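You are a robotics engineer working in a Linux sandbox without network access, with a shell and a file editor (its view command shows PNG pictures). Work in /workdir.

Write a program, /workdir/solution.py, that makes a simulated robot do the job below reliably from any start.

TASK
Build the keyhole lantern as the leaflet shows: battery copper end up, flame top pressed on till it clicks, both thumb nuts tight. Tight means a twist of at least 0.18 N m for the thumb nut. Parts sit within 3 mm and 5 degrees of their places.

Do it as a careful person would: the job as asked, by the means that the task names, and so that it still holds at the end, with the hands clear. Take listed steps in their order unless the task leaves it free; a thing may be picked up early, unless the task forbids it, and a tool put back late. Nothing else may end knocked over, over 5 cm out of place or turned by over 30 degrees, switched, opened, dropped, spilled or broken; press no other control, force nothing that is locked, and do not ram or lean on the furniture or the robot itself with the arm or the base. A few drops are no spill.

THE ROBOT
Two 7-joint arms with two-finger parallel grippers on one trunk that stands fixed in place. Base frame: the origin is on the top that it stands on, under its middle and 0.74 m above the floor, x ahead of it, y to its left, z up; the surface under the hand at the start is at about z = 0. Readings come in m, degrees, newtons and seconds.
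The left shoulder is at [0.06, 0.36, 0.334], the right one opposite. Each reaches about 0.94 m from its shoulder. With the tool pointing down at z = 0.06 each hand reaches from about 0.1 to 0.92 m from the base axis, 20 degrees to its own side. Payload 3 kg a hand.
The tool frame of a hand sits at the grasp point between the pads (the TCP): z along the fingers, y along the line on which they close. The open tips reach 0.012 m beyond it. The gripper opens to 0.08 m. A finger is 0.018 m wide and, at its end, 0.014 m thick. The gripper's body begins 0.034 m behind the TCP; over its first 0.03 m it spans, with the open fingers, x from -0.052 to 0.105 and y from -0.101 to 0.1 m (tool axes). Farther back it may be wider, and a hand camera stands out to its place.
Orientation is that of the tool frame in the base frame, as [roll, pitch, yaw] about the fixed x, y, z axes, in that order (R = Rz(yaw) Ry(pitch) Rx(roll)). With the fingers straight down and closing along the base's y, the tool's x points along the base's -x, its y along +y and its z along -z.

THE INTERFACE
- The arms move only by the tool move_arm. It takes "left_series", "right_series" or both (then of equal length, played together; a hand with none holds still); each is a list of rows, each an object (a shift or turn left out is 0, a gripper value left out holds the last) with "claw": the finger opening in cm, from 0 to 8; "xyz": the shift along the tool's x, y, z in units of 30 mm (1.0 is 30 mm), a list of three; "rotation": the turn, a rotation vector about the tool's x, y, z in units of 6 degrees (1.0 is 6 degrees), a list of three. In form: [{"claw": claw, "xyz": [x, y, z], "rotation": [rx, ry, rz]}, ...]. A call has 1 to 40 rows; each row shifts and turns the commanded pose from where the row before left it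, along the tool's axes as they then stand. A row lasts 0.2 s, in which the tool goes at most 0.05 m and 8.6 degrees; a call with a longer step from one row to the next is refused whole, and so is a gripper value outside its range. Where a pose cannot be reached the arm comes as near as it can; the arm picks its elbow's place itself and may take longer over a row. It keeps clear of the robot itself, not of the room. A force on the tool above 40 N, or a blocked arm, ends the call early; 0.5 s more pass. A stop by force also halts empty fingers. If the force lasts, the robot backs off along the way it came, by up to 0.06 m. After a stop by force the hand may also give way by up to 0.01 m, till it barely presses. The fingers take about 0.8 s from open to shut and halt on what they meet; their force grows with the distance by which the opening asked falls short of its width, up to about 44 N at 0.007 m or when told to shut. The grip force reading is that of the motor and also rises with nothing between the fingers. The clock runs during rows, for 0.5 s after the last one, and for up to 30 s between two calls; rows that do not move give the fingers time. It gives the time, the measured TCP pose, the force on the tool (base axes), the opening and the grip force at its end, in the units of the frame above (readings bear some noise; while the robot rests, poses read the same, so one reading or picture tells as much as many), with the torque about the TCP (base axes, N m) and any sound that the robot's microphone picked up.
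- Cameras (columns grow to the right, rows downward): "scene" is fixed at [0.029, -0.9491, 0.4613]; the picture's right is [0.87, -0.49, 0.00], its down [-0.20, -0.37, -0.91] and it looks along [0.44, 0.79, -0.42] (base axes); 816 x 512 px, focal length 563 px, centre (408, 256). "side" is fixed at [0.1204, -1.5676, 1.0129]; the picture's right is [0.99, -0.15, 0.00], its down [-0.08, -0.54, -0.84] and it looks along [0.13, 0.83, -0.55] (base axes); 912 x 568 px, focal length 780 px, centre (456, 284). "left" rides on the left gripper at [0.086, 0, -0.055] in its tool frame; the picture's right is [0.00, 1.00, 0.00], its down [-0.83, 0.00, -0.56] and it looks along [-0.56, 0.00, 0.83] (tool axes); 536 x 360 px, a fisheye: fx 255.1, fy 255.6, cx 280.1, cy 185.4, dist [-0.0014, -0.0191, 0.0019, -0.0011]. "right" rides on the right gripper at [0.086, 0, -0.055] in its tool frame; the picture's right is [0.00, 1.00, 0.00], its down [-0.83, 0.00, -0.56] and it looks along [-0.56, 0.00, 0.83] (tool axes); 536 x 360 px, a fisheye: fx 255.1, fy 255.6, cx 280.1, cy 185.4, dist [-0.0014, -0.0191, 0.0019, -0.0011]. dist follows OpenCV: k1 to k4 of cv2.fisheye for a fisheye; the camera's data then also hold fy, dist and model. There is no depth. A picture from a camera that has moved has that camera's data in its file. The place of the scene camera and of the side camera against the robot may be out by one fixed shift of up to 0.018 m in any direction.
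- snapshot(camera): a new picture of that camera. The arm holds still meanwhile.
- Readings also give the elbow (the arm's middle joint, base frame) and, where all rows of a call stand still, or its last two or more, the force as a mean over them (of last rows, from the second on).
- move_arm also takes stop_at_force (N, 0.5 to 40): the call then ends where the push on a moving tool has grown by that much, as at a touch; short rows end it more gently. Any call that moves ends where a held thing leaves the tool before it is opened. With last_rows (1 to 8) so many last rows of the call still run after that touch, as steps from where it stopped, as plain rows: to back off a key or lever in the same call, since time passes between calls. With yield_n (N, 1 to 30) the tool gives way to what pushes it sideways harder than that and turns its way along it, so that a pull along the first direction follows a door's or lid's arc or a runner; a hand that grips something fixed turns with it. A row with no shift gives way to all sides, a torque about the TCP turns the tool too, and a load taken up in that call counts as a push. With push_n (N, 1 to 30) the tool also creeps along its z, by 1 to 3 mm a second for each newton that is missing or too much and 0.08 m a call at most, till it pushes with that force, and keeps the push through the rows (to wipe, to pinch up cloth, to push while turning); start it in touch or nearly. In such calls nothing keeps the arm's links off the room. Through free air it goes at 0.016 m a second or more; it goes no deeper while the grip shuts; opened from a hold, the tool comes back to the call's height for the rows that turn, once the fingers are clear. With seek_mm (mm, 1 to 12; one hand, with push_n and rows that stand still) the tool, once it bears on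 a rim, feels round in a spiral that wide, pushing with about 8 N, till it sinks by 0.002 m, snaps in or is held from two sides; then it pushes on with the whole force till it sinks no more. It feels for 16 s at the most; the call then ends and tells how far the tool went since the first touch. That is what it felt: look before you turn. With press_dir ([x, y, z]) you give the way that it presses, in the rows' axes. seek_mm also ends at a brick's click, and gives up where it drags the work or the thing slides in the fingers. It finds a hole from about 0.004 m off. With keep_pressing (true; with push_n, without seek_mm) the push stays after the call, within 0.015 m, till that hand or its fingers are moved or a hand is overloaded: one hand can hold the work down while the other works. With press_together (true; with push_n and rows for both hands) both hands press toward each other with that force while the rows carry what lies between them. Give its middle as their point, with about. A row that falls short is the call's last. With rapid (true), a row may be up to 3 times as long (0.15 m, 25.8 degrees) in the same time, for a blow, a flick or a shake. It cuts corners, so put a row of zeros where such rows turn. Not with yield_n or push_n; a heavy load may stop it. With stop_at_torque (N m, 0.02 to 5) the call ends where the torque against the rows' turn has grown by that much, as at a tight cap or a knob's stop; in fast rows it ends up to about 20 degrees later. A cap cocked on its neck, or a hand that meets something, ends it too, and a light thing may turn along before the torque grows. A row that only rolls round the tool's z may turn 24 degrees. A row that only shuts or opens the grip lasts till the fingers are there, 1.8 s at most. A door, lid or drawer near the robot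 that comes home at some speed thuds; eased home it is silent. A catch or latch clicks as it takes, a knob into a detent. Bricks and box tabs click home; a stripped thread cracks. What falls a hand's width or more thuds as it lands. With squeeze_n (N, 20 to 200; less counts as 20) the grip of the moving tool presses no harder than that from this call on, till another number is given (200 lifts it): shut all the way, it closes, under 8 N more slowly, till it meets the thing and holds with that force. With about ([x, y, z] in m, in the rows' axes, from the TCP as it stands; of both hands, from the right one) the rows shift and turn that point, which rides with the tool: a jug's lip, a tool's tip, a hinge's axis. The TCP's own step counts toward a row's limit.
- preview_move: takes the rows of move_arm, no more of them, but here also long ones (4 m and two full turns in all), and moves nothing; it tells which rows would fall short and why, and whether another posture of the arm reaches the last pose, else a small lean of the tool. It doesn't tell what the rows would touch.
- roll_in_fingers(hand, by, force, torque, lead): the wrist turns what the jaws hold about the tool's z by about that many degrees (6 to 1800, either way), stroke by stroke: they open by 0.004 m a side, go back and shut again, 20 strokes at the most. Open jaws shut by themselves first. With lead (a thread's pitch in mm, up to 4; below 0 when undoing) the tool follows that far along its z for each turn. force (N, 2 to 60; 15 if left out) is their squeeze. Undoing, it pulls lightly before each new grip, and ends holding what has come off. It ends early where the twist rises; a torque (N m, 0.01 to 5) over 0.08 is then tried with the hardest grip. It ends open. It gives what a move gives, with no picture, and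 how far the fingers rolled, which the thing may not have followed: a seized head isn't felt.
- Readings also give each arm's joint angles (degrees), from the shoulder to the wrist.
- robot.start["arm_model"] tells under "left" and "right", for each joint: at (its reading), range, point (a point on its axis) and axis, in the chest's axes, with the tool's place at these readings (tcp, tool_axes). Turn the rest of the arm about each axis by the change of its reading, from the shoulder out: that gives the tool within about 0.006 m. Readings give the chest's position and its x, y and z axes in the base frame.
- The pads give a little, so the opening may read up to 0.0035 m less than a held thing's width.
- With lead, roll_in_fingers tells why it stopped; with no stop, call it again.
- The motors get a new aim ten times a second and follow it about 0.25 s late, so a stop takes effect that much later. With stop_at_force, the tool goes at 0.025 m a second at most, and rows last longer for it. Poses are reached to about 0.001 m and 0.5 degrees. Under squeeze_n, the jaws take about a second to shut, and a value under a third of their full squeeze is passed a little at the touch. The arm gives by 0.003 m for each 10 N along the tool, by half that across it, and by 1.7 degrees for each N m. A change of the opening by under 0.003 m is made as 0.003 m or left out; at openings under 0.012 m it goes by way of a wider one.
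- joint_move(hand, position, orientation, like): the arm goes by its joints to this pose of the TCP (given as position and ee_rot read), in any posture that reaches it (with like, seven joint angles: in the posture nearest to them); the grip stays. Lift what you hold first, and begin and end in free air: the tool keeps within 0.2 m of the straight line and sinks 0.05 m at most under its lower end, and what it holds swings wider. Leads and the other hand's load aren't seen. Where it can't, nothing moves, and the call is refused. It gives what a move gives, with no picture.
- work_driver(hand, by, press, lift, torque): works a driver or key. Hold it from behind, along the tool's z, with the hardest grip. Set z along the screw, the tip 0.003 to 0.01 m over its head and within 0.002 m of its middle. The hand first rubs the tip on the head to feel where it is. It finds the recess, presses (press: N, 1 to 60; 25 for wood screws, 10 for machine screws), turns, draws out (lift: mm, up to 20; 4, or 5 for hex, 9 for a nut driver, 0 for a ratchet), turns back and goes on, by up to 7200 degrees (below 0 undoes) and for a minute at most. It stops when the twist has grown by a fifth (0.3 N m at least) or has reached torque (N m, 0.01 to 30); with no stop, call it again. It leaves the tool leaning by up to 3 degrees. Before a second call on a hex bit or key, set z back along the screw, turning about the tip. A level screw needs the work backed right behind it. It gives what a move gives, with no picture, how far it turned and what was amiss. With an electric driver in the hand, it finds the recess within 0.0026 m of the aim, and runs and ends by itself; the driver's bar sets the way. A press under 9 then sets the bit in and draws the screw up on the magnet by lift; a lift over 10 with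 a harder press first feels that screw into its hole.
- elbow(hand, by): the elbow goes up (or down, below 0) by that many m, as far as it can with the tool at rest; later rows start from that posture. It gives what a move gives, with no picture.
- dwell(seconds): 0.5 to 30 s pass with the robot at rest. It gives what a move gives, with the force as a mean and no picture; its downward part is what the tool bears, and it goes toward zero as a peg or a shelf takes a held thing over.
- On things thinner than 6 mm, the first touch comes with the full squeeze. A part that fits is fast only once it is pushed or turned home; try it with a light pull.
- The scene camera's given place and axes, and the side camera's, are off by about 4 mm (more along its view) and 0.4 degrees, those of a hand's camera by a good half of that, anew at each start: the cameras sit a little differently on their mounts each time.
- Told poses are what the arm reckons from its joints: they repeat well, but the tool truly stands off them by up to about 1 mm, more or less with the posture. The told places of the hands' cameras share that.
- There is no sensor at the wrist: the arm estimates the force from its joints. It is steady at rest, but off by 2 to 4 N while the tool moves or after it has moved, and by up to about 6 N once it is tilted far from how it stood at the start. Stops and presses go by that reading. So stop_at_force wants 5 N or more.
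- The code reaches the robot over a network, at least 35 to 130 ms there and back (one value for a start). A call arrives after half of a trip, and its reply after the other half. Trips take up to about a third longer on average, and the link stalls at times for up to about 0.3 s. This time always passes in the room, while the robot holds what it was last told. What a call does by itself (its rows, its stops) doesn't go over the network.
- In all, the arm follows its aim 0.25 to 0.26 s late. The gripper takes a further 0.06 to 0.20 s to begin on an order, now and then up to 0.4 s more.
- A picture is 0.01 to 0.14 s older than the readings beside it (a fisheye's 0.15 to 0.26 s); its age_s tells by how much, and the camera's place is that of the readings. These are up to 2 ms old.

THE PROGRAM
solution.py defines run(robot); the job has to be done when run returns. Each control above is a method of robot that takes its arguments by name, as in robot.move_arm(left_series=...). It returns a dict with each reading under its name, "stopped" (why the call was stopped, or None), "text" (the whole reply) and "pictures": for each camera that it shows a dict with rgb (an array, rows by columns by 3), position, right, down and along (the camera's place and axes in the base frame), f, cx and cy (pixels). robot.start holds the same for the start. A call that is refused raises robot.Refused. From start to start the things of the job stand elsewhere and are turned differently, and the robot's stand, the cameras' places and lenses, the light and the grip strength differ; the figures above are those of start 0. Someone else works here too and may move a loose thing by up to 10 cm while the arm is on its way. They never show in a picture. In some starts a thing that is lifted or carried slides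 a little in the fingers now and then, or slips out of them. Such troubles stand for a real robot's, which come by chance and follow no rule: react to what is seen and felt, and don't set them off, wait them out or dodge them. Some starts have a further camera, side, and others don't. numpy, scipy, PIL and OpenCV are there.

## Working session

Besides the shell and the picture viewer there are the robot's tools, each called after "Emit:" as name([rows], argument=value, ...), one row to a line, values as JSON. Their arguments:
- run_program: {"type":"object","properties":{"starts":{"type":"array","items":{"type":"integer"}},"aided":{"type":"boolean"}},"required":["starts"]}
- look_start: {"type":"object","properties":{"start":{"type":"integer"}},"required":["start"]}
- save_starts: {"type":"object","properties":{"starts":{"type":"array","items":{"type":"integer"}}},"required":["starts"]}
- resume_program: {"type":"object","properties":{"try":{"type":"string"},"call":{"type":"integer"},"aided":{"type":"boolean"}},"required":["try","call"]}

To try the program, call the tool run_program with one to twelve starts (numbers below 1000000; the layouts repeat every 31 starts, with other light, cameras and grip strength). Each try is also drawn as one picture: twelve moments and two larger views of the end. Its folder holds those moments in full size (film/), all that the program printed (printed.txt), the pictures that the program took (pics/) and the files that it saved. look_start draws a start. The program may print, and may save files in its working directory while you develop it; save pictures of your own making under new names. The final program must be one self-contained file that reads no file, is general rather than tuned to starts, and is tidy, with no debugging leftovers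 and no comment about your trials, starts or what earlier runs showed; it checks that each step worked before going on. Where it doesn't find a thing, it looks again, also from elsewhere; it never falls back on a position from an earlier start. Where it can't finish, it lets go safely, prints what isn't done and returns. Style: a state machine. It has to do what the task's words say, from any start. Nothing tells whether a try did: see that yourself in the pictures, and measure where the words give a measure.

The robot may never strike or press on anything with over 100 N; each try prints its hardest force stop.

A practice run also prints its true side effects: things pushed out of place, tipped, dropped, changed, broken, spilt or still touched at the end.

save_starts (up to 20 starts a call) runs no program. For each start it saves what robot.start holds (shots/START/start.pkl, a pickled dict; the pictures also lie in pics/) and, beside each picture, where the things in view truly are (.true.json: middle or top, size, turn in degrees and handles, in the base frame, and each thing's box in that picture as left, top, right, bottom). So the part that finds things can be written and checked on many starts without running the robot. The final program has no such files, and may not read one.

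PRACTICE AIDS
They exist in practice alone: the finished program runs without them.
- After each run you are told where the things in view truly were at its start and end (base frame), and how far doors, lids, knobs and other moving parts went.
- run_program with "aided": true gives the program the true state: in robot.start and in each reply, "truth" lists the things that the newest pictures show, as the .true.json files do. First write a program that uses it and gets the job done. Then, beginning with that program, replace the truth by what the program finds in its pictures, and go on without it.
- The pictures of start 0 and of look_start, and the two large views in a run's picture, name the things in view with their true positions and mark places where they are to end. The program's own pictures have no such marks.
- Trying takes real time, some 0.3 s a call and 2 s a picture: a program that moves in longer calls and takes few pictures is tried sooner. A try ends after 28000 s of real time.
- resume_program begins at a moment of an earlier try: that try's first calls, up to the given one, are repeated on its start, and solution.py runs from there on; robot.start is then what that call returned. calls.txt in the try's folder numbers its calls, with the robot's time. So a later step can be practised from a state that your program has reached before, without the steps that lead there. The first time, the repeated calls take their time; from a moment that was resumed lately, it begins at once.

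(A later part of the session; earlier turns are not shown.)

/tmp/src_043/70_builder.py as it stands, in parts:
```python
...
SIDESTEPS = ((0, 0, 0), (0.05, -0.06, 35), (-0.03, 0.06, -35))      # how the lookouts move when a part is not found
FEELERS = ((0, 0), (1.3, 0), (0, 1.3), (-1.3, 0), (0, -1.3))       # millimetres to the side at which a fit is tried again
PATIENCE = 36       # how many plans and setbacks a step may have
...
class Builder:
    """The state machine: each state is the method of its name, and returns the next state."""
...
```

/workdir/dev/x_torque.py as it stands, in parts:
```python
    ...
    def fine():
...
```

```bash
cd /workdir && cat dev/x_torque.py; cat dev/dbg.py; cat src/40_arms.py
```

```text
def nut_truth(b):
    b.plan.arm.look()
    T = _LOG['truth']; T = T['things'] if isinstance(T, dict) else T
    c = b.world.seat(b.plan.goal)[:3, 3]
    t = min((t for t in T if 'nut' in t['name']), key=lambda t: np.linalg.norm(np.array(t['centre']) - c))
    return t['yaw'], t['centre'][2], t['foot_top_z']

def torque_test(robot):
    b = Builder(robot); b.steps = b.steps[-2:]
    screw = b.screw
    def fine():
        plan, arm, goal = b.plan, b.plan.arm, b.plan.goal
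        while plan.thread > -0.9:
            b.surround(-50)
            if plan.thread < 0.5 and goal is b.steps[0] and plan.thread > -0.3:
                arm.roll(0, 0, squeeze_n=NUT_SQUEEZE)
                for i in range(20):
                    arm.play([arm.aim @ turn('z', 5)])
                    dbg('Q fine', round(plan.thread, 2), i, arm.reading('ft_torque')[2], arm.reading('finger_force'), arm.opening, *nut_truth(b))
            else:
                arm.roll(100, 0, squeeze_n=NUT_SQUEEZE)
                if plan.thread < 1: dbg('Q stroke', round(plan.thread, 2), arm.reading('ft_torque')[2], arm.reading('finger_force'), *nut_truth(b))
            b.world.built[goal], plan.part.pose = plan.part, b.world.seat(goal)
            arm.roll(-100, plan.opening(2.5), squeeze_n=200)
            if plan.thread < 1: dbg('Q open', arm.reading('ft_torque')[2], *nut_truth(b))
            plan.thread -= 100 / 360
        for torque in (0.2, 0.2, 0.25, 0.3):
            b.surround(-25)
            ok = arm.wrench(50, NUT_SQUEEZE, torque, PITCH)
            dbg('Q wrench', torque, ok, *nut_truth(b))
        b.fastened.add(goal)
        return State.RELEASE
    b.screw = fine
    b.run()

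def run(robot):
    torque_test(robot)


import time as _time
_LOG = {'file': None, 'link': None, 'calls': 0, 't0': _time.time()}
def show(T): return f"({T[0,3]*1000:.1f},{T[1,3]*1000:.1f},{T[2,3]*1000:.1f}) yaw {heading(T[:3,0]):.1f} lean {lean(T):.1f}"
def tw(T): t = twist_between(np.eye(4), T); return np.round(np.r_[t[:3] * 1000, np.degrees(t[3:])], 2)
np.set_printoptions(suppress=True, linewidth=200)
def dbg(*a):
    if _LOG['file'] is None: _LOG['file'] = open('log.txt', 'w')
    print(f"[{_LOG['calls']} {_LOG['link'].readings['time_s'] if _LOG['link'] else 0:.0f}s]", *a, file=_LOG['file'], flush=True)
_call = Link.call
def _counted(self, control, **kw):
    _LOG['link'] = self
    reply = _call(self, control, **kw); _LOG['calls'] += 1
    if control == 'preview_move' and 'fall short' in reply['text']: dbg('   preview:', reply['text'][:250])
    if reply.get('stopped'): dbg('   stopped:', reply['stopped'][:110])
    extra = [l for l in reply['text'].split('\n') if control != 'snapshot' and not l.startswith(('time_s', 'left_', 'right_', 'chest', 'stop', 'left joints', 'right joints', 'every row'))]
    if extra and control != 'preview_move': dbg('   said:', control, ' | '.join(extra)[:400])
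    if reply.get('truth'): _LOG['truth'] = reply['truth']
    return reply
Link.call = _counted

def truth_of(part):
    T = _LOG.get('truth')
    if not T: return ''
    T = T['things'] if isinstance(T, dict) and 'things' in T else T
    try:
        c = transform(part.pose, part.shape.bounds.centre)
        ts = [t for t in T if part.kind.name.split()[-1] in t['name']]
        t = min(ts, key=lambda t: np.linalg.norm(np.array(t['centre']) - c))
        return f"TRUE-est {np.round((np.array(t['centre']) - c) * 1000, 1)} yaw {t['yaw'] - heading(part.pose[:3, 0]):.1f} tilt {t['tilt']} z {t['foot_top_z']}"
    except Exception as e:
        return f'(no truth {type(e).__name__})'
def probe(b):
    if not _LOG.get('truth'): return ''
    view = b.plan.arm.look()
    return truth_of(Thing(b.plan.part.shape, view.tool @ b.plan.grip, b.plan.part.kind))

import pickle as _pickle
_DUMP = {'records': [], 'pending': None, 'builder': None}
_init = Builder.__init__
def _remember(self, robot):
    _init(self, robot); _DUMP['builder'] = self
Builder.__init__ = _remember
_look = Arm.look
def _looked(self):
    _flush()
    view = _look(self)
    _DUMP['pending'] = dict(call=_LOG['calls'], side=self.side, tool=view.tool, opening=self.opening, told=view.told, joints=self.joints, truth=_LOG.get('truth'), state=_LOG.get('state'), view=view)
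    return view
Arm.look = _looked
def _flush():
    rec, b = _DUMP['pending'], _DUMP['builder']
    if rec is None: return
    _DUMP['pending'] = None
    view = rec.pop('view')
    rec.update(mount=view.camera.mount, drift=view.drift, tint=view.camera.bench_tint, things=[(id(t), t.kind.name, t.pose.copy()) for t in [b.world.bench, *b.world.things[1:]] if t])
    if b.plan: rec.update(part=(id(b.plan.part), b.plan.part.kind.name, b.plan.part.pose.copy()), grip=b.plan.grip, goal=b.plan.goal.name)
    _DUMP['records'].append(rec)
    _pickle.dump(_DUMP['records'], open('looks.pkl', 'wb'))
_call2 = Link.call
def _flushed(self, control, **kw):
    _flush()
    return _call2(self, control, **kw)
Link.call = _flushed
_dbg = dbg
def dbg(*a):
    if a and isinstance(a[0], str) and a[0] in State.__members__: _LOG['state'] = a[0]
    _dbg(*a)
    if a and isinstance(a[0], str) and a[0] in State.__members__: _checkpoint(a[0])

import io as _io, zlib as _zlib
def _named(b):
    names = {('class', k): v for k, v in globals().items() if isinstance(v, type) and k in 'Thing Camera Chain Arm World Planner Plan Visit Step Shape Solid Link'.split()}
    for kind in (BENCH, BASE, RACK, *LOOSE_KINDS): names['kind', kind.name] = kind; names['shape', kind.name] = kind.shape
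    for step in b.steps: names['step', step.name] = step
    names['link',] = b.link; names['stand',] = b.world.stand; names['steps',] = b.steps
    for arm in b.arms: names['chain', arm.side] = arm.chain
    return names
def _checkpoint(state):
    b = _DUMP['builder']; ids = {id(v): k for k, v in _named(b).items()}
    class P(_pickle.Pickler):
        def persistent_id(self, o): return ('none',) if isinstance(o, View) else ('class', o.__name__) if isinstance(o, type) and o is globals().get(o.__name__) and o.__module__ == Thing.__module__ else ids.get(id(o))
    f = _io.BytesIO(); P(f).dump(b.__dict__)
    with open('states.pkl', 'ab') as out: _pickle.dump((_LOG['calls'], b.link.readings['time_s'], state, _zlib.compress(f.getvalue())), out)
def _restore(robot, calls, blob):
    b = Builder(robot); names = _named(b)
    class U(_pickle.Unpickler):
        def persistent_load(self, k): return globals()[k[1]] if k[0] == 'class' else names.get(k)
    fresh = dict(b.__dict__)
    b.__dict__.update(U(_io.BytesIO(_zlib.decompress(blob))).load())
    for old, new in zip([*fresh['arms'], fresh['world'], fresh['planner']], [*b.arms, b.world, b.planner]): new.__dict__ = {**old.__dict__, **new.__dict__}
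    b.views = []; _LOG['calls'] = calls; _LOG['link'] = b.link
    return b


# ---------------------------------------------------------------- the arms

class Trouble(Exception):
    """A step did not work out; the message says how."""


class Refusal(Trouble):
    """The robot would not make a move, and has not stirred."""


class Chain:
    """The kinematics of one arm, for many postures at once (joint angles in degrees)."""

    def __init__(self, model, chest):
        self.rest = np.array(model['at'], float)
        self.limits = np.array(model['range'], float)
        self.points = transform(chest, model['point'])
        self.axes = unit(np.array(model['axis'], float)) @ chest[:3, :3].T
        self.tool = chest @ pose(model['tcp'], Rotation.from_matrix(np.array(model['tool_axes']).T).as_matrix())
        self.screws = np.zeros((7, 1, 4, 4))
        self.screws[:, 0, :3, :3] = np.cross(np.eye(3), self.axes[:, None])
        self.screws[:, 0, :3, 3] = np.cross(self.points, self.axes)
        self.shoulder = self.points[0]
        shoulder, _, upper, elbow, _, wrist, _ = self.points
        fore = self.axes[4] * np.sign(self.axes[4] @ (wrist - elbow))
        inward = -np.sign(shoulder[1]) * self.axes[5]
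        knuckle = self.tool[:3, 3] - 0.207 * self.tool[:3, 2]
        balls = ([(1, shoulder + s * self.axes[1], 0.06) for s in (-0.065, 0, 0.065)]
                 + [(2, shoulder + s * (upper - shoulder), 0.06) for s in (0.25, 0.5, 0.75, 0.95)]
                 + [(3, elbow + s * self.axes[3], 0.06) for s in (-0.055, 0.055)]
                 + [(5, wrist - back * fore + out * inward, radius) for back, out, radius in (
                     (0.36, 0, 0.06), (0.3, 0, 0.06), (0.24, 0.01, 0.06), (0.18, 0.05, 0.05), (0.12, 0.075, 0.042),
                     (0.06, 0.085, 0.042), (0, 0.08, 0.055), (0, 0.04, 0.055))]
                 + [(6, wrist, 0.054), (6, (wrist + knuckle) / 2, 0.052), (6, knuckle, 0.05)]
                 + [(7, transform(self.tool, place), 0.055) for place in (
                     (0, 0, -0.01), (0, -0.065, -0.09), (0, 0.065, -0.09), (0.07, 0, -0.075))])
        self.ball_links, self.ball_centres, self.ball_radii = (np.array(column) for column in zip(*balls))

    def links(self, joints):
        """How each link has moved from the rest posture; the first is the fixed foot."""
        angles = np.radians(np.atleast_2d(joints) - self.rest).T[..., None, None]
        steps = np.eye(4) + np.sin(angles) * self.screws + (1 - np.cos(angles)) * (self.screws @ self.screws)
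        return np.stack(list(itertools.accumulate(steps, np.matmul, initial=0 * steps[0] + np.eye(4))), axis=1)

    def tools(self, joints):
        return self.links(joints)[:, 7] @ self.tool

    def balls(self, joints):
        links = self.links(joints)[:, self.ball_links]
        return np.einsum('nbij,bj->nbi', links[..., :3, :3], self.ball_centres) + links[..., :3, 3]

    def slack(self, joints):
        """Degrees left to the nearest joint limit; the elbow's count threefold, as it works close to its end."""
        room = np.minimum(joints - self.limits[:, 0], self.limits[:, 1] - joints)
        return (room * [1, 1, 1, 3, 1, 1, 1]).min(axis=-1)

    def solve(self, targets, seeds, rounds=18, settle=0.0):
        """Postures near the seeds that reach the targets, and whether each does; settle eases the wrist and elbow."""
        joints = np.array(np.broadcast_to(seeds, (len(targets), 7)), float)
        low, high = self.limits.T
        for left in reversed(range(rounds)):
            links = self.links(joints)
            tools = links[:, 7] @ self.tool
            miss = np.hstack([(targets[:, :3, 3] - tools[:, :3, 3]) * 4, Rotation.from_matrix(
                targets[:, :3, :3] @ tools[:, :3, :3].transpose(0, 2, 1)).as_rotvec()])
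            axes = (links[:, :7, :3, :3] @ self.axes[..., None])[..., 0]
            points = (links[:, :7, :3, :3] @ self.points[..., None])[..., 0] + links[:, :7, :3, 3]
            jacobian = np.concatenate([np.cross(axes, tools[:, None, :3, 3] - points) * 4, axes], axis=2)
            wish = np.radians(np.maximum(low + 12 - joints, 0) - np.maximum(joints - high + 12, 0)) * 0.6
            wish -= settle * np.radians(joints) * [0, 0, 1, 0, 1, 0, 0]
            wish *= left > 2
            rest = miss - np.einsum('nk,nki->ni', wish, jacobian)
            gram = jacobian.transpose(0, 2, 1) @ jacobian + 0.002 * np.eye(6)
            step = wish + (jacobian @ np.linalg.solve(gram, rest[..., None]))[..., 0]
            step /= np.maximum(1, np.abs(step).max(axis=1, keepdims=True) / 0.4)
            joints = np.clip(joints + np.degrees(step), low, high)
        return joints, np.linalg.norm(miss, axis=1) < 0.006

    def postures(self, targets):
        """The easiest posture for each target, elbow up and facing it, and whether it reaches."""
        seeds = np.tile([0.0, 0.0, 0.0, 125.0, 0.0, 55.0, 0.0], (len(targets), 1))
        wrists = targets[:, :3, 3] - 0.2 * targets[:, :3, 2] - self.shoulder
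        seeds[:, 0] = np.degrees(np.arctan2(wrists[:, 1], wrists[:, 0])) * np.sign(self.axes[0, 2])
        links = self.links(seeds)[:, 7]
        left = targets[:, :3, :3] @ (links @ self.tool)[:, :3, :3].transpose(0, 2, 1)
        quaternions = Rotation.from_matrix(left).as_quat()
        roll = 2 * np.arctan2((quaternions[:, :3] * (links[:, :3, :3] @ self.axes[6])).sum(axis=1), quaternions[:, 3])
        middle = self.limits[6].mean()
        seeds[:, 6] = np.clip(middle + wrap(np.degrees(roll) - middle), *self.limits[6])
        return self.solve(targets, seeds, settle=0.3)


def glide(start, end, step=0.03, swing=7.0):
    """Poses on the straight way from start to end, no farther apart than the step and the swing."""
    spin = rotation_vector(inverse(start) @ end)
    count = int(np.ceil(max(distance(start, end) / step, np.degrees(np.linalg.norm(spin)) / swing, 1)))
    return [shift(*share * (end - start)[:3, 3]) @ nudged(start, np.concatenate([np.zeros(3), share * spin]))
            for share in np.arange(1, count + 1) / count]


class Link:
    """The line to the robot, and its latest readings."""

    def __init__(self, robot):
        self.robot = robot
        self.readings = robot.start
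        self.sounds = ''

    def call(self, control, **arguments):
        try:
            reply = getattr(self.robot, control)(**arguments)
        except self.robot.Refused as refusal:
            raise Refusal(f'{control} was refused: {refusal}') from None
        self.readings = {**self.readings, **reply}
        self.sounds += str(reply.get('heard') or '')
        return reply


class Arm:
    """One arm with its hand and camera. Its aim is the pose last commanded, which the rows build on."""

    def __init__(self, link, side):
        self.link, self.side = link, side
        start = link.readings
        chest = pose(start['chest position'], np.array(start['chest axes'], float).T)
        self.chain = Chain(start['arm_model'][side], chest)
        self.camera = Camera()
        self.aim = self.tool
        self.outward = np.sign(self.chain.shoulder[1])
        self.berth = shift(0.15, 0.78 * self.outward, 0.38) @ hand_down(30 * self.outward)
        self.berth_posture = self.chain.postures(self.berth[None])[0][0]
        self.barred = []
        self.lens_places = []

    def is_barred(self, tool):
        """Whether the pose is much like one that the arm has failed to get to."""
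        return any(distance(tool, other) < 0.02 and angle_between(tool, other) < 14 for other in self.barred)

    def reading(self, name):
        return np.array(self.link.readings[f'{self.side}_{name}'], float)

    @property
    def tool(self):
        return pose(self.reading('position'), Rotation.from_euler('xyz', self.reading('ee_rot'), degrees=True).as_matrix())

    @property
    def joints(self):
        return self.reading('joint angles')

    @property
    def opening(self):
        return float(self.reading('width'))

    def rows(self, poses):
        twists = [twist_between(before, after) for before, after in zip([self.aim, *poses], poses)]
        return [{'xyz': (twist[:3] / 0.03).tolist(), 'rotation': (np.degrees(twist[3:]) / 6).tolist()} for twist in twists]

    def play(self, poses, opening=None, **options):
        """Runs through the poses and returns the last reply; a stop ends the run."""
        for first in range(0, len(poses), 40):
            batch = poses[first:first + 40]
            rows = self.rows(batch)
            if opening is not None:
                rows[0]['claw'] = min(opening, OPEN) * 100
            reply = self.link.call('move_arm', **{f'{self.side}_series': rows}, **options)
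            self.aim = batch[-1]
            if reply['stopped'] or distance(self.aim, self.tool) > 4 * MM or angle_between(self.aim, self.tool) > 2:
                self.aim = self.tool
                break
        return reply

    def way(self, targets):
        return [between for pair in zip([self.aim, *targets], targets) for between in glide(*pair)]

    def move(self, *targets, **options):
        """Goes straight from pose to pose, and must not be stopped."""
        if stopped := self.play(self.way(targets), **options)['stopped']:
            raise Trouble(stopped)

    def feel(self, target, force=10, pace=5 * MM):
        """Feels its way straight to the target, and tells whether it met something."""
        reply = self.play(glide(self.aim, target, pace), stop_at_force=force)
        if 'leant' in reply['text']:
            self.barred.append(target)
            raise Trouble(f'the {self.side} arm touched something')
        return bool(reply['stopped'])

    def can_play(self, targets):
        """Whether the robot says that it can go straight from pose to pose."""
        poses = self.way(targets)
        sparse = poses[::-1][::int(np.ceil(len(poses) / 40))][::-1]
        return 'fall short' not in self.link.call('preview_move', **{f'{self.side}_series': self.rows(sparse)})['text']

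    def swing(self, target, like):
        """Goes to the pose by the joints, in the posture nearest to the given one."""
        reply = self.link.call('joint_move', hand=self.side, position=target[:3, 3].tolist(), like=like.tolist(),
                               orientation=Rotation.from_matrix(target[:3, :3]).as_euler('xyz', degrees=True).tolist())
        self.aim = target if distance(target, self.tool) < 4 * MM else self.tool
        if reply['stopped']:
            raise Trouble(reply['stopped'])

    def grip(self, opening, **options):
        return self.play([self.aim], opening, **options)

    def roll(self, degrees, opening, **options):
        """Sets the fingers, and then turns the hand about them."""
        angles = np.linspace(0, degrees, 2 + int(abs(degrees) / 21))
        if stopped := self.play([self.aim @ turn('z', angle) for angle in angles], opening, **options)['stopped']:
            raise Trouble(stopped)

    def wrench(self, degrees, force, torque, pitch):
        """Turns what lies between the fingers, and tells whether it stood fast against the torque."""
        reply = self.link.call('roll_in_fingers', hand=self.side, by=degrees, force=force, torque=torque, lead=pitch)
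        self.aim = self.tool
        return 'torque asked' in (reply['stopped'] or '')

    def look(self):
        self.link.call('dwell', seconds=0.5)
        picture = self.link.call('snapshot', camera=self.side)['pictures'][self.side]
        self.lens_places.append(inverse(self.tool) @ told_pose(picture))
        return View(picture, self.camera, told_pose(picture) @ inverse(mean_pose(self.lens_places)), self.opening)
```

```bash
cd /workdir && python3 - <<'E'
p='dev/x_torque.py'; s=open(p).read()
s=s.replace("    screw = b.screw\n","").replace("    b.screw = fine\n","    Builder.screw = lambda self: fine()\n")
open(p,'w').write(s)
p='src/70_builder.py'; s=open(p).read()
s=s.replace("FEELERS = ((0, 0), (1.3, 0), (0, 1.3), (-1.3, 0), (0, -1.3))       # millimetres to the side at which a fit is tried again",
"FEELERS = sorted(itertools.product((0, 1.3, -1.3), repeat=2), key=np.linalg.norm)   # millimetres aside at which a fit is tried again")
open(p,'w').write(s)
E
grep -n FEELERS src/*.py; bash build.sh dev/x_torque.py; cat src/38_world.py
```

```text
src/70_builder.py:7:FEELERS = sorted(itertools.product((0, 1.3, -1.3), repeat=2), key=np.linalg.norm)   # millimetres aside at which a fit is tried again
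src/70_builder.py:312:        if plan.misses == len(FEELERS):
src/70_builder.py:316:        self.offset = self.offset @ shift(*np.multiply(FEELERS[plan.misses], MM))


# ---------------------------------------------------------------- what stands where

RESTING = spread((5, 5, 0.3), (0.05, 0.05, 3))
LEANING = spread((2, 2, 1), (1.5, 1.5, 2))
SNUG = 2.5 * MM     # how near its seat a part has to be seen
LEAFLET = Shape(box((-2, 60), 425, (0, 306)))


def resting(thing, freedom=RESTING):
    """The thing's pose as an unknown that is free along the bench's axes, however the thing lies."""
    return Unknown(thing, 'pose', freedom, pose(rotation=thing.pose[:3, :3].T))


def leanings(where):
    return [where @ turn(axis, angle) for axis in 'xy' for angle in (-6, -4, -2, 2, 4, 6)]


def shiftings(where):
    return [shift(x * MM, y * MM) @ where for x, y in itertools.product((-3, 0, 3), repeat=2)]


def merit(thing, views, scene):
    """How well the views bear the thing out: from about 0.4 up it is there, under 0.3 it is not."""
    return edge_support(thing, views, scene) * np.clip(colour_support(thing, views, scene) / 0.65, 0.5, 1.0)


def evidence(thing, views, scene):
    """How many more of the thing's edge points the views bear out than chance would."""
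    return sum(len(Trace(thing, view, scene, 2)) for view in views) * max(edge_support(thing, views, scene) - 0.3, 0)


class World:
    """What the robot believes to stand on the bench."""

    SURE, PLAIN, CERTAIN = 0.4, 0.55, 0.68

    def __init__(self):
        self.stand = Thing(stand_shape(), np.eye(4))
        self.bench = self.base = None
        self.loose = []
        self.built = {}
        self.tried = set()      # the steps whose parts have been brought to their seats
        self.hunches = {}       # for each kind, the finds that need a closer look

    @property
    def lantern(self):
        return [self.base, *self.built.values()] if self.base else []

    @property
    def things(self):
        return [self.stand, *self.lantern, *self.loose]

    @property
    def walls(self):
        """The wall and the leaflet; until they are seen, the nearest that they could be."""
        poses = [self.bench.pose] if self.bench else [turn('z', yaw) @ shift(0.48) for yaw in (-16, 16)]
        return [Thing(shape, where @ tilt) for where in poses
                for shape, tilt in ((BENCH.shape, np.eye(4)), (LEAFLET, turn('y', 29)))]

    def missing(self, kind):
        return kind.count - sum(thing.kind is kind for thing in self.things)

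    def inset(self, where):
        """How far the pose is inside the bench's edges."""
        x, y, _ = transform(inverse(self.bench.pose), where[:3, 3])
        return min(x + 0.62, 0.19 - x, 0.64 - abs(y))

    def is_free(self, thing):
        """Whether it takes up no room that is known to be taken."""
        cores = transform(thing.pose, thing.shape.core)
        return all(np.mean(other.gap(cores) < (-4 * MM if other is self.base else 0)) < 0.25 for other in self.things[1:])

    def is_racked(self, where):
        return any(rack.gap(where[:3, 3]) < -4 * MM for rack in self.loose if rack.kind is RACK)

    def is_movable(self, thing):
        """Whether it is a part that may be put aside."""
        return bool(thing.kind.holds) and not self.is_racked(thing.pose)

    def is_over_base(self, thing):
        return bool(np.any(np.all(np.abs(transform(inverse(self.base.pose), thing.points())[:, :2]) < (0.085, 0.06), axis=1)))

    @property
    def tops(self):
        """The things with flat tops, each with the height of its top."""
        return {thing: thing.pose[2, 3] + thing.kind.top * MM for thing in self.things[1:] if thing.kind.top}

    def ground(self, place):
        """The height of what lies under the place: the bench, or a flat thing on it."""
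        return max((top for thing, top in self.tops.items() if thing.gap([*place[:2], top - MM]) < 0), default=0.0)

    def candidates(self, kind, stances, overhead, heights=(0.0,)):
        """The likeliest poses for a thing of the kind, in any of the stances and on ground of any of the heights."""
        def allowed(where):
            borne = abs(self.ground(kind.middle(where)) - height) < MM
            return borne and self.inset(where) > 0 and self.is_free(replace(model, pose=where))

        for height, stance in itertools.product(heights, stances):
            model = Thing(kind.shape, raised(kind.lying(stance), height))
            yaws = kind.yaws(stance, min(12.0, 0.5 / np.ptp(model.points()[:, :2], axis=0).max()))
            yield from overhead.places(model, yaws, 2 if height else 4, allowed)

    def best_of(self, kind, poses, views, freedom=RESTING):
        """The thing that the views bear out best, fitted from each of the poses, and its merit."""
        found = []
        for where in poses:
            thing = Thing(kind.shape, where, kind)
            fit([thing], views, self.things, [resting(thing, freedom)], (4, 3, 2))
            if self.is_free(thing):
                found.append((thing, merit(thing, views, self.things)))
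        return max(found, key=lambda pair: pair[1], default=(None, 0.0))

    def refit(self, thing, views):
        """Fits a loose thing where it was seen before, or else leaning or shifted a little, and gives its merit."""
        self.loose = [other for other in self.loose if other is not thing]
        before = thing.pose
        fit([thing], views, self.things, [resting(thing, spread((3, 3, 0.7), (0.05, 0.05, 2)))], (8, 4, 2))
        score = merit(thing, views, self.things)
        for poses, freedom in ((shiftings(before), RESTING), (leanings(before), LEANING)):
            if score < self.PLAIN:
                other, better = self.best_of(thing.kind, poses, views, freedom)
                dbg('   leaning', round(score, 2), round(better, 2), other and show(other.pose))
                if better > max(score + 0.15, self.SURE):
                    thing.pose, score = other.pose, better
        self.loose.append(thing)
        return score

    def rivals(self, thing):
        """The poses that the thing's may have been mistaken for."""
        kind, place = thing.kind, thing.kind.middle(thing.pose)
        if kind in (POST, PANEL) and not thing.fallen:
            return [thing.pose @ stance for stance in kind.tipped([0])[1:]]
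        spot = shift(*place[:2], self.ground(place)) @ turn('z', heading(thing.pose[:3, 2]))
        return [spot @ turn('z', yaw) @ kind.lying(stance) for stance in kind.stances for yaw in kind.yaws(stance, 180 if kind.symmetry else 20)]

    def examine(self, thing, views):
        """Like refit, for close views, which may also show that the thing lies in another stance."""
        score, before = self.refit(thing, views), raised(thing.pose, 1.0)
        scene = [other for other in self.things if other is not thing]
        end_on = abs(unit(views[-1].pose[:3, 3] - thing.kind.middle(thing.pose)) @ thing.pose[:3, 2]) > 0.9
        bar = (1.03 if thing.kind.symmetry else 2 if end_on else 1.15) * evidence(thing, views, scene)
        while np.linalg.norm(thing.kind.middle(thing.pose) - thing.kind.middle(before)) > 3 * MM:
            before = thing.pose
            for other in [replace(thing, pose=where) for where in self.rivals(thing)]:
                fit([other], views, scene, [resting(other, spread((5, 5, 0.3), (0.05, 0.05, 10)))], (8, 4, 2))
                if evidence(other, views, scene) > bar and merit(other, views, scene) > self.SURE:
                    dbg('   stance', round(bar), round(evidence(other, views, scene)), show(other.pose))
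                    thing.pose, bar, score = other.pose, evidence(other, views, scene), merit(other, views, scene)
        return score

    def free_slots(self, kind):
        slots = [rack.pose @ slot for rack in self.loose if rack.kind is RACK for owner, slot in RACK_SLOTS if owner is kind]
        return [slot for slot in slots if self.is_free(Thing(kind.shape, slot))]

    def search(self, kind, overhead, step):
        """Looks for one more thing of the kind: in the rack, at the step's seat, standing, fallen, or on another thing."""
        def outdone(thing):
            return any(evidence(other, views, self.things) > evidence(thing, views, self.things) for other, score in found
                       if score > self.SURE and np.linalg.norm(kind.middle(other.pose) - kind.middle(thing.pose)) < 0.01)

        views = overhead.views
        slots = [where for slot in self.free_slots(kind) for where in (slot, *leanings(slot))]
        if step in self.tried and step.kind is kind:
            slots += [raised(self.seat(step), up * MM) for up in np.arange(0, step.depth + 4, 3)]
        upright, *fallen = kind.stances
        tops = self.tops.values() if kind.holds else ()
        stages = ((slots, self.CERTAIN), (self.candidates(kind, [upright], overhead), self.CERTAIN),
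                  (self.candidates(kind, [upright], overhead, tops), self.CERTAIN if kind.count < 4 else self.SURE),
                  (self.candidates(kind, fallen, overhead), self.PLAIN), (self.candidates(kind, fallen, overhead, tops), 0))
        found = [(None, self.SURE)]
        for poses, enough in stages:
            finds = [self.best_of(kind, [where], views) for where in poses]
            found = sorted(found + [pair for pair in finds if pair[0] and not outdone(pair[0])], key=lambda pair: -pair[1])
            best, score = found[0]
            dbg('search', kind.name, round(score, 2), best and show(best.pose))
            if score > enough:
                break
        if kind.leans and (score < self.PLAIN and not (best and kind.symmetry) or best.fallen):
            hunches = []
            for thing, score in found:
                if thing and score > 0.2 and all(distance(thing.pose, other.pose) > 0.03 for other in hunches):
                    hunches.append(thing)
            self.hunches.setdefault(kind, []).extend(hunches[:4])
        return best

    def find_fixtures(self, overhead):
        """Finds the bench by its leaflet, and the base on it; they also show how the cameras are mounted."""
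        views = overhead.views
        poses = overhead.places(Thing(BENCH.shape, np.eye(4)), np.arange(-30, 30, 0.75), 3, lambda where: where[0, 3] > 0.3)
        benches = [Thing(BENCH.shape, where, BENCH) for where in poses]
        for bench in benches:
            fit([bench], views, [], [resting(bench)], (8, 4, 2))
        self.bench = max(benches, key=lambda bench: edge_support(bench, views, []), default=None)
        if self.bench:
            self.base, _ = self.best_of(BASE, self.candidates(BASE, [np.eye(4)], overhead), views)
        if self.base:
            self.adjust(views)
            dbg('fixtures', show(self.bench.pose), edge_support(self.bench, views, []), show(self.base.pose), merit(self.base, views, []))
        if not self.base or min(edge_support(self.bench, views, []), merit(self.base, views, [])) < 0.3:
            self.bench = self.base = None

    def find_rack(self, overhead):
        """Finds the rack along with the posts and panels in it, which hide much of it."""
        def stocked(where):
            rack = Thing(RACK.shape, where, RACK)
            parts = [Thing(kind.shape, where @ slot, kind) for kind, slot in RACK_SLOTS if self.missing(kind)]
            fit([rack], views, self.things + parts, [resting(rack)], (4, 3, 2))
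            for part in parts:
                part.pose = rack.pose @ inverse(where) @ part.pose
            scores = [merit(thing, views, self.things + [rack, *parts]) for thing in (rack, *parts)]
            dbg('rack', show(rack.pose), np.round(scores, 2))
            return sorted(zip(scores, (rack, *parts)), key=lambda pair: -pair[0])

        views = overhead.views
        poses = [twin for where in itertools.islice(self.candidates(RACK, [np.eye(4)], overhead), 2) for twin in RACK.twins(where)]
        for score, thing in max(map(stocked, poses), key=lambda pairs: sum(score for score, _ in pairs), default=[]):
            if score > 0.25 and self.missing(thing.kind):
                self.loose.append(thing)

    def adjust(self, views):
        """Fits the things and the cameras' mounts to all the views at once."""
        things = [self.bench, *self.things[1:]]
        free = [self.bench, *self.loose] if self.built else things
        unknowns = [Unknown(camera, 'mount', MOUNTING) for camera in {view.camera for view in views}]
        unknowns += [resting(thing, spread((3, 3, 0.1), (0.03, 0.03, 2))) for thing in free]
        fit(things, views, self.things, unknowns, (3, 2, 2), fingers=True)

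    def take_stock(self, views, step):
        """Keeps the things that the views bear out, and looks for the others."""
        overhead, self.hunches = Overhead(views), {}
        if not self.base:
            self.find_fixtures(overhead)
        if not self.base:
            return
        merits = {thing: self.refit(thing, views) for thing in list(self.loose)}
        dbg('merits', [(thing.kind.name, round(score, 2)) for thing, score in merits.items()])
        self.loose = [thing for thing in self.loose if merits[thing] > self.PLAIN]
        if self.missing(RACK):
            self.find_rack(overhead)
        for kind in LOOSE_KINDS:
            while self.missing(kind) and (thing := self.search(kind, overhead, step)):
                self.loose.append(thing)
        for thing, score in merits.items():
            if score > 0.25 and self.missing(thing.kind) and self.is_free(thing):
                self.loose.append(thing)
        self.adjust(views)

    def sits(self, part, step):
        """Whether the part is where the step wants it."""
        seats = step.kind.twins(self.seat(step))
        return part.kind is step.kind and distance(part.pose, seats[0]) < SNUG and any(
            lean(part.pose) < 3 and angle_between(part.pose, seat) < 8 for seat in seats)

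    def seat(self, step):
        """Where the step's part belongs, following the parts that take it as they truly stand."""
        seat = self.base.pose @ step.seat
        if not step.guides:
            return seat
        points = np.array([[transform(where, [0, 0, (step.place[2] + step.depth - guide.place[2]) * MM])
                            for where in (self.base.pose @ guide.seat, self.built[guide].pose)] for guide in step.guides])
        meant, found = points[:, 0], points[:, 1]
        skew = wrap(heading(found[-1] - found[0]) - heading(meant[-1] - meant[0]))
        return shift(*(found - meant).mean(axis=0)[:2]) @ seat @ turn('z', skew)
```

Emit:
run_program(starts=[48,30,18,26], aided=true)

```text
start 48: the program ran to its end; ended at 796 s after 569 calls; force stops 0; side effects: none; picture: runs/045_start48/film.png
truly, at the start (base frame, m): grooved post middle [0.331, 0.358, 0.084], turned -82.0 degrees; lantern panel middle [0.327, 0.217, 0.072], turned -82.0 degrees; grooved post middle [0.41, 0.369, 0.084], turned -82.0 degrees; lantern panel middle [0.368, 0.223, 0.072], turned -82.0 degrees; grooved post middle [0.339, 0.298, 0.084], turned -82.0 degrees; lantern panel middle [0.41, 0.228, 0.072], turned -82.0 degrees; grooved post middle [0.418, 0.309, 0.084], turned -82.0 degrees; lantern panel middle [0.452, 0.234, 0.072], turned -82.0 degrees; candle dish middle [0.465, -0.349, 0.008], turned -77.0 degrees; candle body middle [0.188, -0.035, 0.021], turned 76.0 degrees; battery middle [0.184, -0.39, 0.007], turned -106.0 degrees; amber tube middle [0.276, -0.205, 0.049], turned 139.0 degrees; lantern roof middle [0.463, -0.173, 0.015], turned -84.0 degrees; lantern handle middle [0.462, 0.066, 0.027], turned -75.0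 degrees; flame top middle [0.338, -0.42, 0.02], turned -63.0 degrees; thumb nut middle [0.177, 0.052, 0.009], turned -35.0 degrees
truly, at the end (base frame, m): grooved post middle [0.331, 0.358, 0.084], turned -82.0 degrees; lantern panel middle [0.327, 0.217, 0.072], turned -82.0 degrees; grooved post middle [0.41, 0.369, 0.084], turned -82.0 degrees; lantern panel middle [0.368, 0.223, 0.072], turned -82.0 degrees; grooved post middle [0.339, 0.298, 0.084], turned -82.0 degrees; lantern panel middle [0.41, 0.228, 0.072], turned -82.0 degrees; grooved post middle [0.418, 0.309, 0.084], turned -82.0 degrees; lantern panel middle [0.452, 0.234, 0.072], turned -82.0 degrees; candle dish middle [0.465, -0.349, 0.008], turned -77.0 degrees; candle body middle [0.188, -0.035, 0.021], turned 76.0 degrees; battery middle [0.184, -0.39, 0.007], turned -106.0 degrees; amber tube middle [0.276, -0.205, 0.049], turned 139.0 degrees; lantern roof middle [0.463, -0.173, 0.015], turned -84.0 degrees; lantern handle middle [0.462, 0.066, 0.027], turned -75.0 degrees; flame top middle [0.338, -0.42, 0.02], turned -63.0 degrees; thumb nut middle [0.317, -0.043, 0.18], turned -164.0 degrees
approach: the thumb nut is not where it was
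The lantern is built.

start 30: the program ran to its end; ended at 695 s after 501 calls; force stops 0; side effects: none; picture: runs/045_start30/film.png
truly, at the start (base frame, m): grooved post middle [0.362, 0.366, 0.084], turned -85.0 degrees; lantern panel middle [0.351, 0.226, 0.072], turned -85.0 degrees; grooved post middle [0.442, 0.373, 0.084], turned -85.0 degrees; lantern panel middle [0.392, 0.229, 0.072], turned -85.0 degrees; grooved post middle [0.367, 0.306, 0.084], turned -85.0 degrees; lantern panel middle [0.434, 0.233, 0.072], turned -85.0 degrees; grooved post middle [0.447, 0.313, 0.084], turned -85.0 degrees; lantern panel middle [0.476, 0.236, 0.072], turned -85.0 degrees; candle dish middle [0.318, -0.163, 0.008], turned -178.0 degrees; candle body middle [0.479, -0.354, 0.021], turned 34.0 degrees; battery middle [0.165, 0.007, 0.025], turned -139.0 degrees; amber tube middle [0.292, -0.392, 0.049], turned -169.0 degrees; lantern roof middle [0.454, -0.172, 0.015], turned -87.0 degrees; lantern handle middle [0.476, 0.064, 0.027], turned -71.0 degrees; flame top middle [0.156, -0.196, 0.02], turned -154.0 degrees; thumb nut middle [0.372, -0.336, 0.009], turned -172.0 degrees
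truly, at the end (base frame, m): grooved post middle [0.362, 0.366, 0.084], turned -85.0 degrees; lantern panel middle [0.351, 0.226, 0.072], turned -85.0 degrees; grooved post middle [0.442, 0.373, 0.084], turned -85.0 degrees; lantern panel middle [0.392, 0.229, 0.072], turned -85.0 degrees; grooved post middle [0.367, 0.306, 0.084], turned -85.0 degrees; lantern panel middle [0.434, 0.233, 0.072], turned -85.0 degrees; grooved post middle [0.447, 0.313, 0.084], turned -85.0 degrees; lantern panel middle [0.476, 0.236, 0.072], turned -85.0 degrees; candle dish middle [0.318, -0.163, 0.008], turned -178.0 degrees; candle body middle [0.479, -0.354, 0.021], turned 34.0 degrees; battery middle [0.165, 0.007, 0.025], turned -139.0 degrees; amber tube middle [0.292, -0.392, 0.049], turned -169.0 degrees; lantern roof middle [0.454, -0.172, 0.015], turned -87.0 degrees; lantern handle middle [0.476, 0.064, 0.027], turned -71.0 degrees; flame top middle [0.156, -0.196, 0.02], turned -154.0 degrees; thumb nut middle [0.328, -0.048, 0.18], turned -68.0 degrees
The lantern is built.

start 18: the program ran to its end; ended at 663 s after 493 calls; force stops 0; side effects: none; picture: runs/045_start18/film.png
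truly, at the start (base frame, m): grooved post middle [0.275, 0.279, 0.084], turned -77.0 degrees; lantern panel middle [0.284, 0.139, 0.072], turned -77.0 degrees; grooved post middle [0.353, 0.297, 0.084], turned -77.0 degrees; lantern panel middle [0.325, 0.148, 0.072], turned -77.0 degrees; grooved post middle [0.288, 0.221, 0.084], turned -77.0 degrees; lantern panel middle [0.366, 0.158, 0.072], turned -77.0 degrees; grooved post middle [0.366, 0.239, 0.084], turned -77.0 degrees; lantern panel middle [0.406, 0.167, 0.072], turned -77.0 degrees; candle dish middle [0.324, -0.428, 0.008], turned 0.0 degrees; candle body middle [0.368, -0.521, 0.021], turned 16.0 degrees; battery middle [0.262, -0.257, 0.025], turned -85.0 degrees; amber tube middle [0.576, -0.358, 0.049], turned -109.0 degrees; lantern roof middle [0.398, -0.272, 0.015], turned -173.0 degrees; lantern handle middle [0.385, -0.041, 0.027], turned -74.0 degrees; flame top middle [0.139, -0.482, 0.02], turned 91.0 degrees; thumb nut middle [0.105, -0.2, 0.009], turned 105.0 degrees
truly, at the end (base frame, m): grooved post middle [0.275, 0.279, 0.084], turned -77.0 degrees; lantern panel middle [0.284, 0.139, 0.072], turned -77.0 degrees; grooved post middle [0.353, 0.297, 0.084], turned -77.0 degrees; lantern panel middle [0.325, 0.148, 0.072], turned -77.0 degrees; grooved post middle [0.288, 0.221, 0.084], turned -77.0 degrees; lantern panel middle [0.366, 0.158, 0.072], turned -77.0 degrees; grooved post middle [0.366, 0.239, 0.084], turned -77.0 degrees; lantern panel middle [0.406, 0.167, 0.072], turned -77.0 degrees; candle dish middle [0.324, -0.428, 0.008], turned 0.0 degrees; candle body middle [0.368, -0.521, 0.021], turned 16.0 degrees; battery middle [0.262, -0.257, 0.025], turned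 -85.0 degrees; amber tube middle [0.576, -0.358, 0.049], turned -109.0 degrees; lantern roof middle [0.398, -0.272, 0.015], turned -173.0 degrees; lantern handle middle [0.385, -0.041, 0.027], turned -74.0 degrees; flame top middle [0.139, -0.482, 0.02], turned 91.0 degrees; thumb nut middle [0.26, 0.002, 0.18], turned 151.0 degrees
The lantern is built.

start 26: the program ran to its end; ended at 675 s after 496 calls; force stops 0; side effects: none; picture: runs/045_start26/film.png
truly, at the start (base frame, m): grooved post middle [0.361, 0.37, 0.084], turned -83.0 degrees; lantern panel middle [0.356, 0.229, 0.072], turned -83.0 degrees; grooved post middle [0.44, 0.38, 0.084], turned -83.0 degrees; lantern panel middle [0.398, 0.235, 0.072], turned -83.0 degrees; grooved post middle [0.369, 0.311, 0.084], turned -83.0 degrees; lantern panel middle [0.439, 0.24, 0.072], turned -83.0 degrees; grooved post middle [0.448, 0.321, 0.084], turned -83.0 degrees; lantern panel middle [0.481, 0.245, 0.072], turned -83.0 degrees; candle dish middle [0.259, -0.146, 0.008], turned -63.0 degrees; candle body middle [0.197, 0.008, 0.021], turned 7.0 degrees; battery middle [0.318, -0.425, 0.025], turned 57.0 degrees; amber tube middle [0.124, -0.172, 0.049], turned 25.0 degrees; lantern roof middle [0.432, -0.192, 0.015], turned -6.0 degrees; lantern handle middle [0.462, 0.037, 0.027], turned -95.0 degrees; flame top middle [0.39, -0.369, 0.02], turned 74.0 degrees; thumb nut middle [0.24, -0.235, 0.009], turned -31.0 degrees
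truly, at the end (base frame, m): grooved post middle [0.361, 0.37, 0.084], turned -83.0 degrees; lantern panel middle [0.356, 0.229, 0.072], turned -83.0 degrees; grooved post middle [0.44, 0.38, 0.084], turned -83.0 degrees; lantern panel middle [0.398, 0.235, 0.072], turned -83.0 degrees; grooved post middle [0.369, 0.311, 0.084], turned -83.0 degrees; lantern panel middle [0.439, 0.24, 0.072], turned -83.0 degrees; grooved post middle [0.448, 0.321, 0.084], turned -83.0 degrees; lantern panel middle [0.481, 0.245, 0.072], turned -83.0 degrees; candle dish middle [0.259, -0.146, 0.008], turned -63.0 degrees; candle body middle [0.197, 0.008, 0.021], turned 7.0 degrees; battery middle [0.318, -0.425, 0.025], turned 57.0 degrees; amber tube middle [0.124, -0.172, 0.049], turned 25.0 degrees; lantern roof middle [0.432, -0.192, 0.015], turned -6.0 degrees; lantern handle middle [0.462, 0.037, 0.027], turned -95.0 degrees; flame top middle [0.39, -0.369, 0.02], turned 74.0 degrees; thumb nut middle [0.312, 0.092, 0.18], turned 43.0 degrees
The lantern is built.
```

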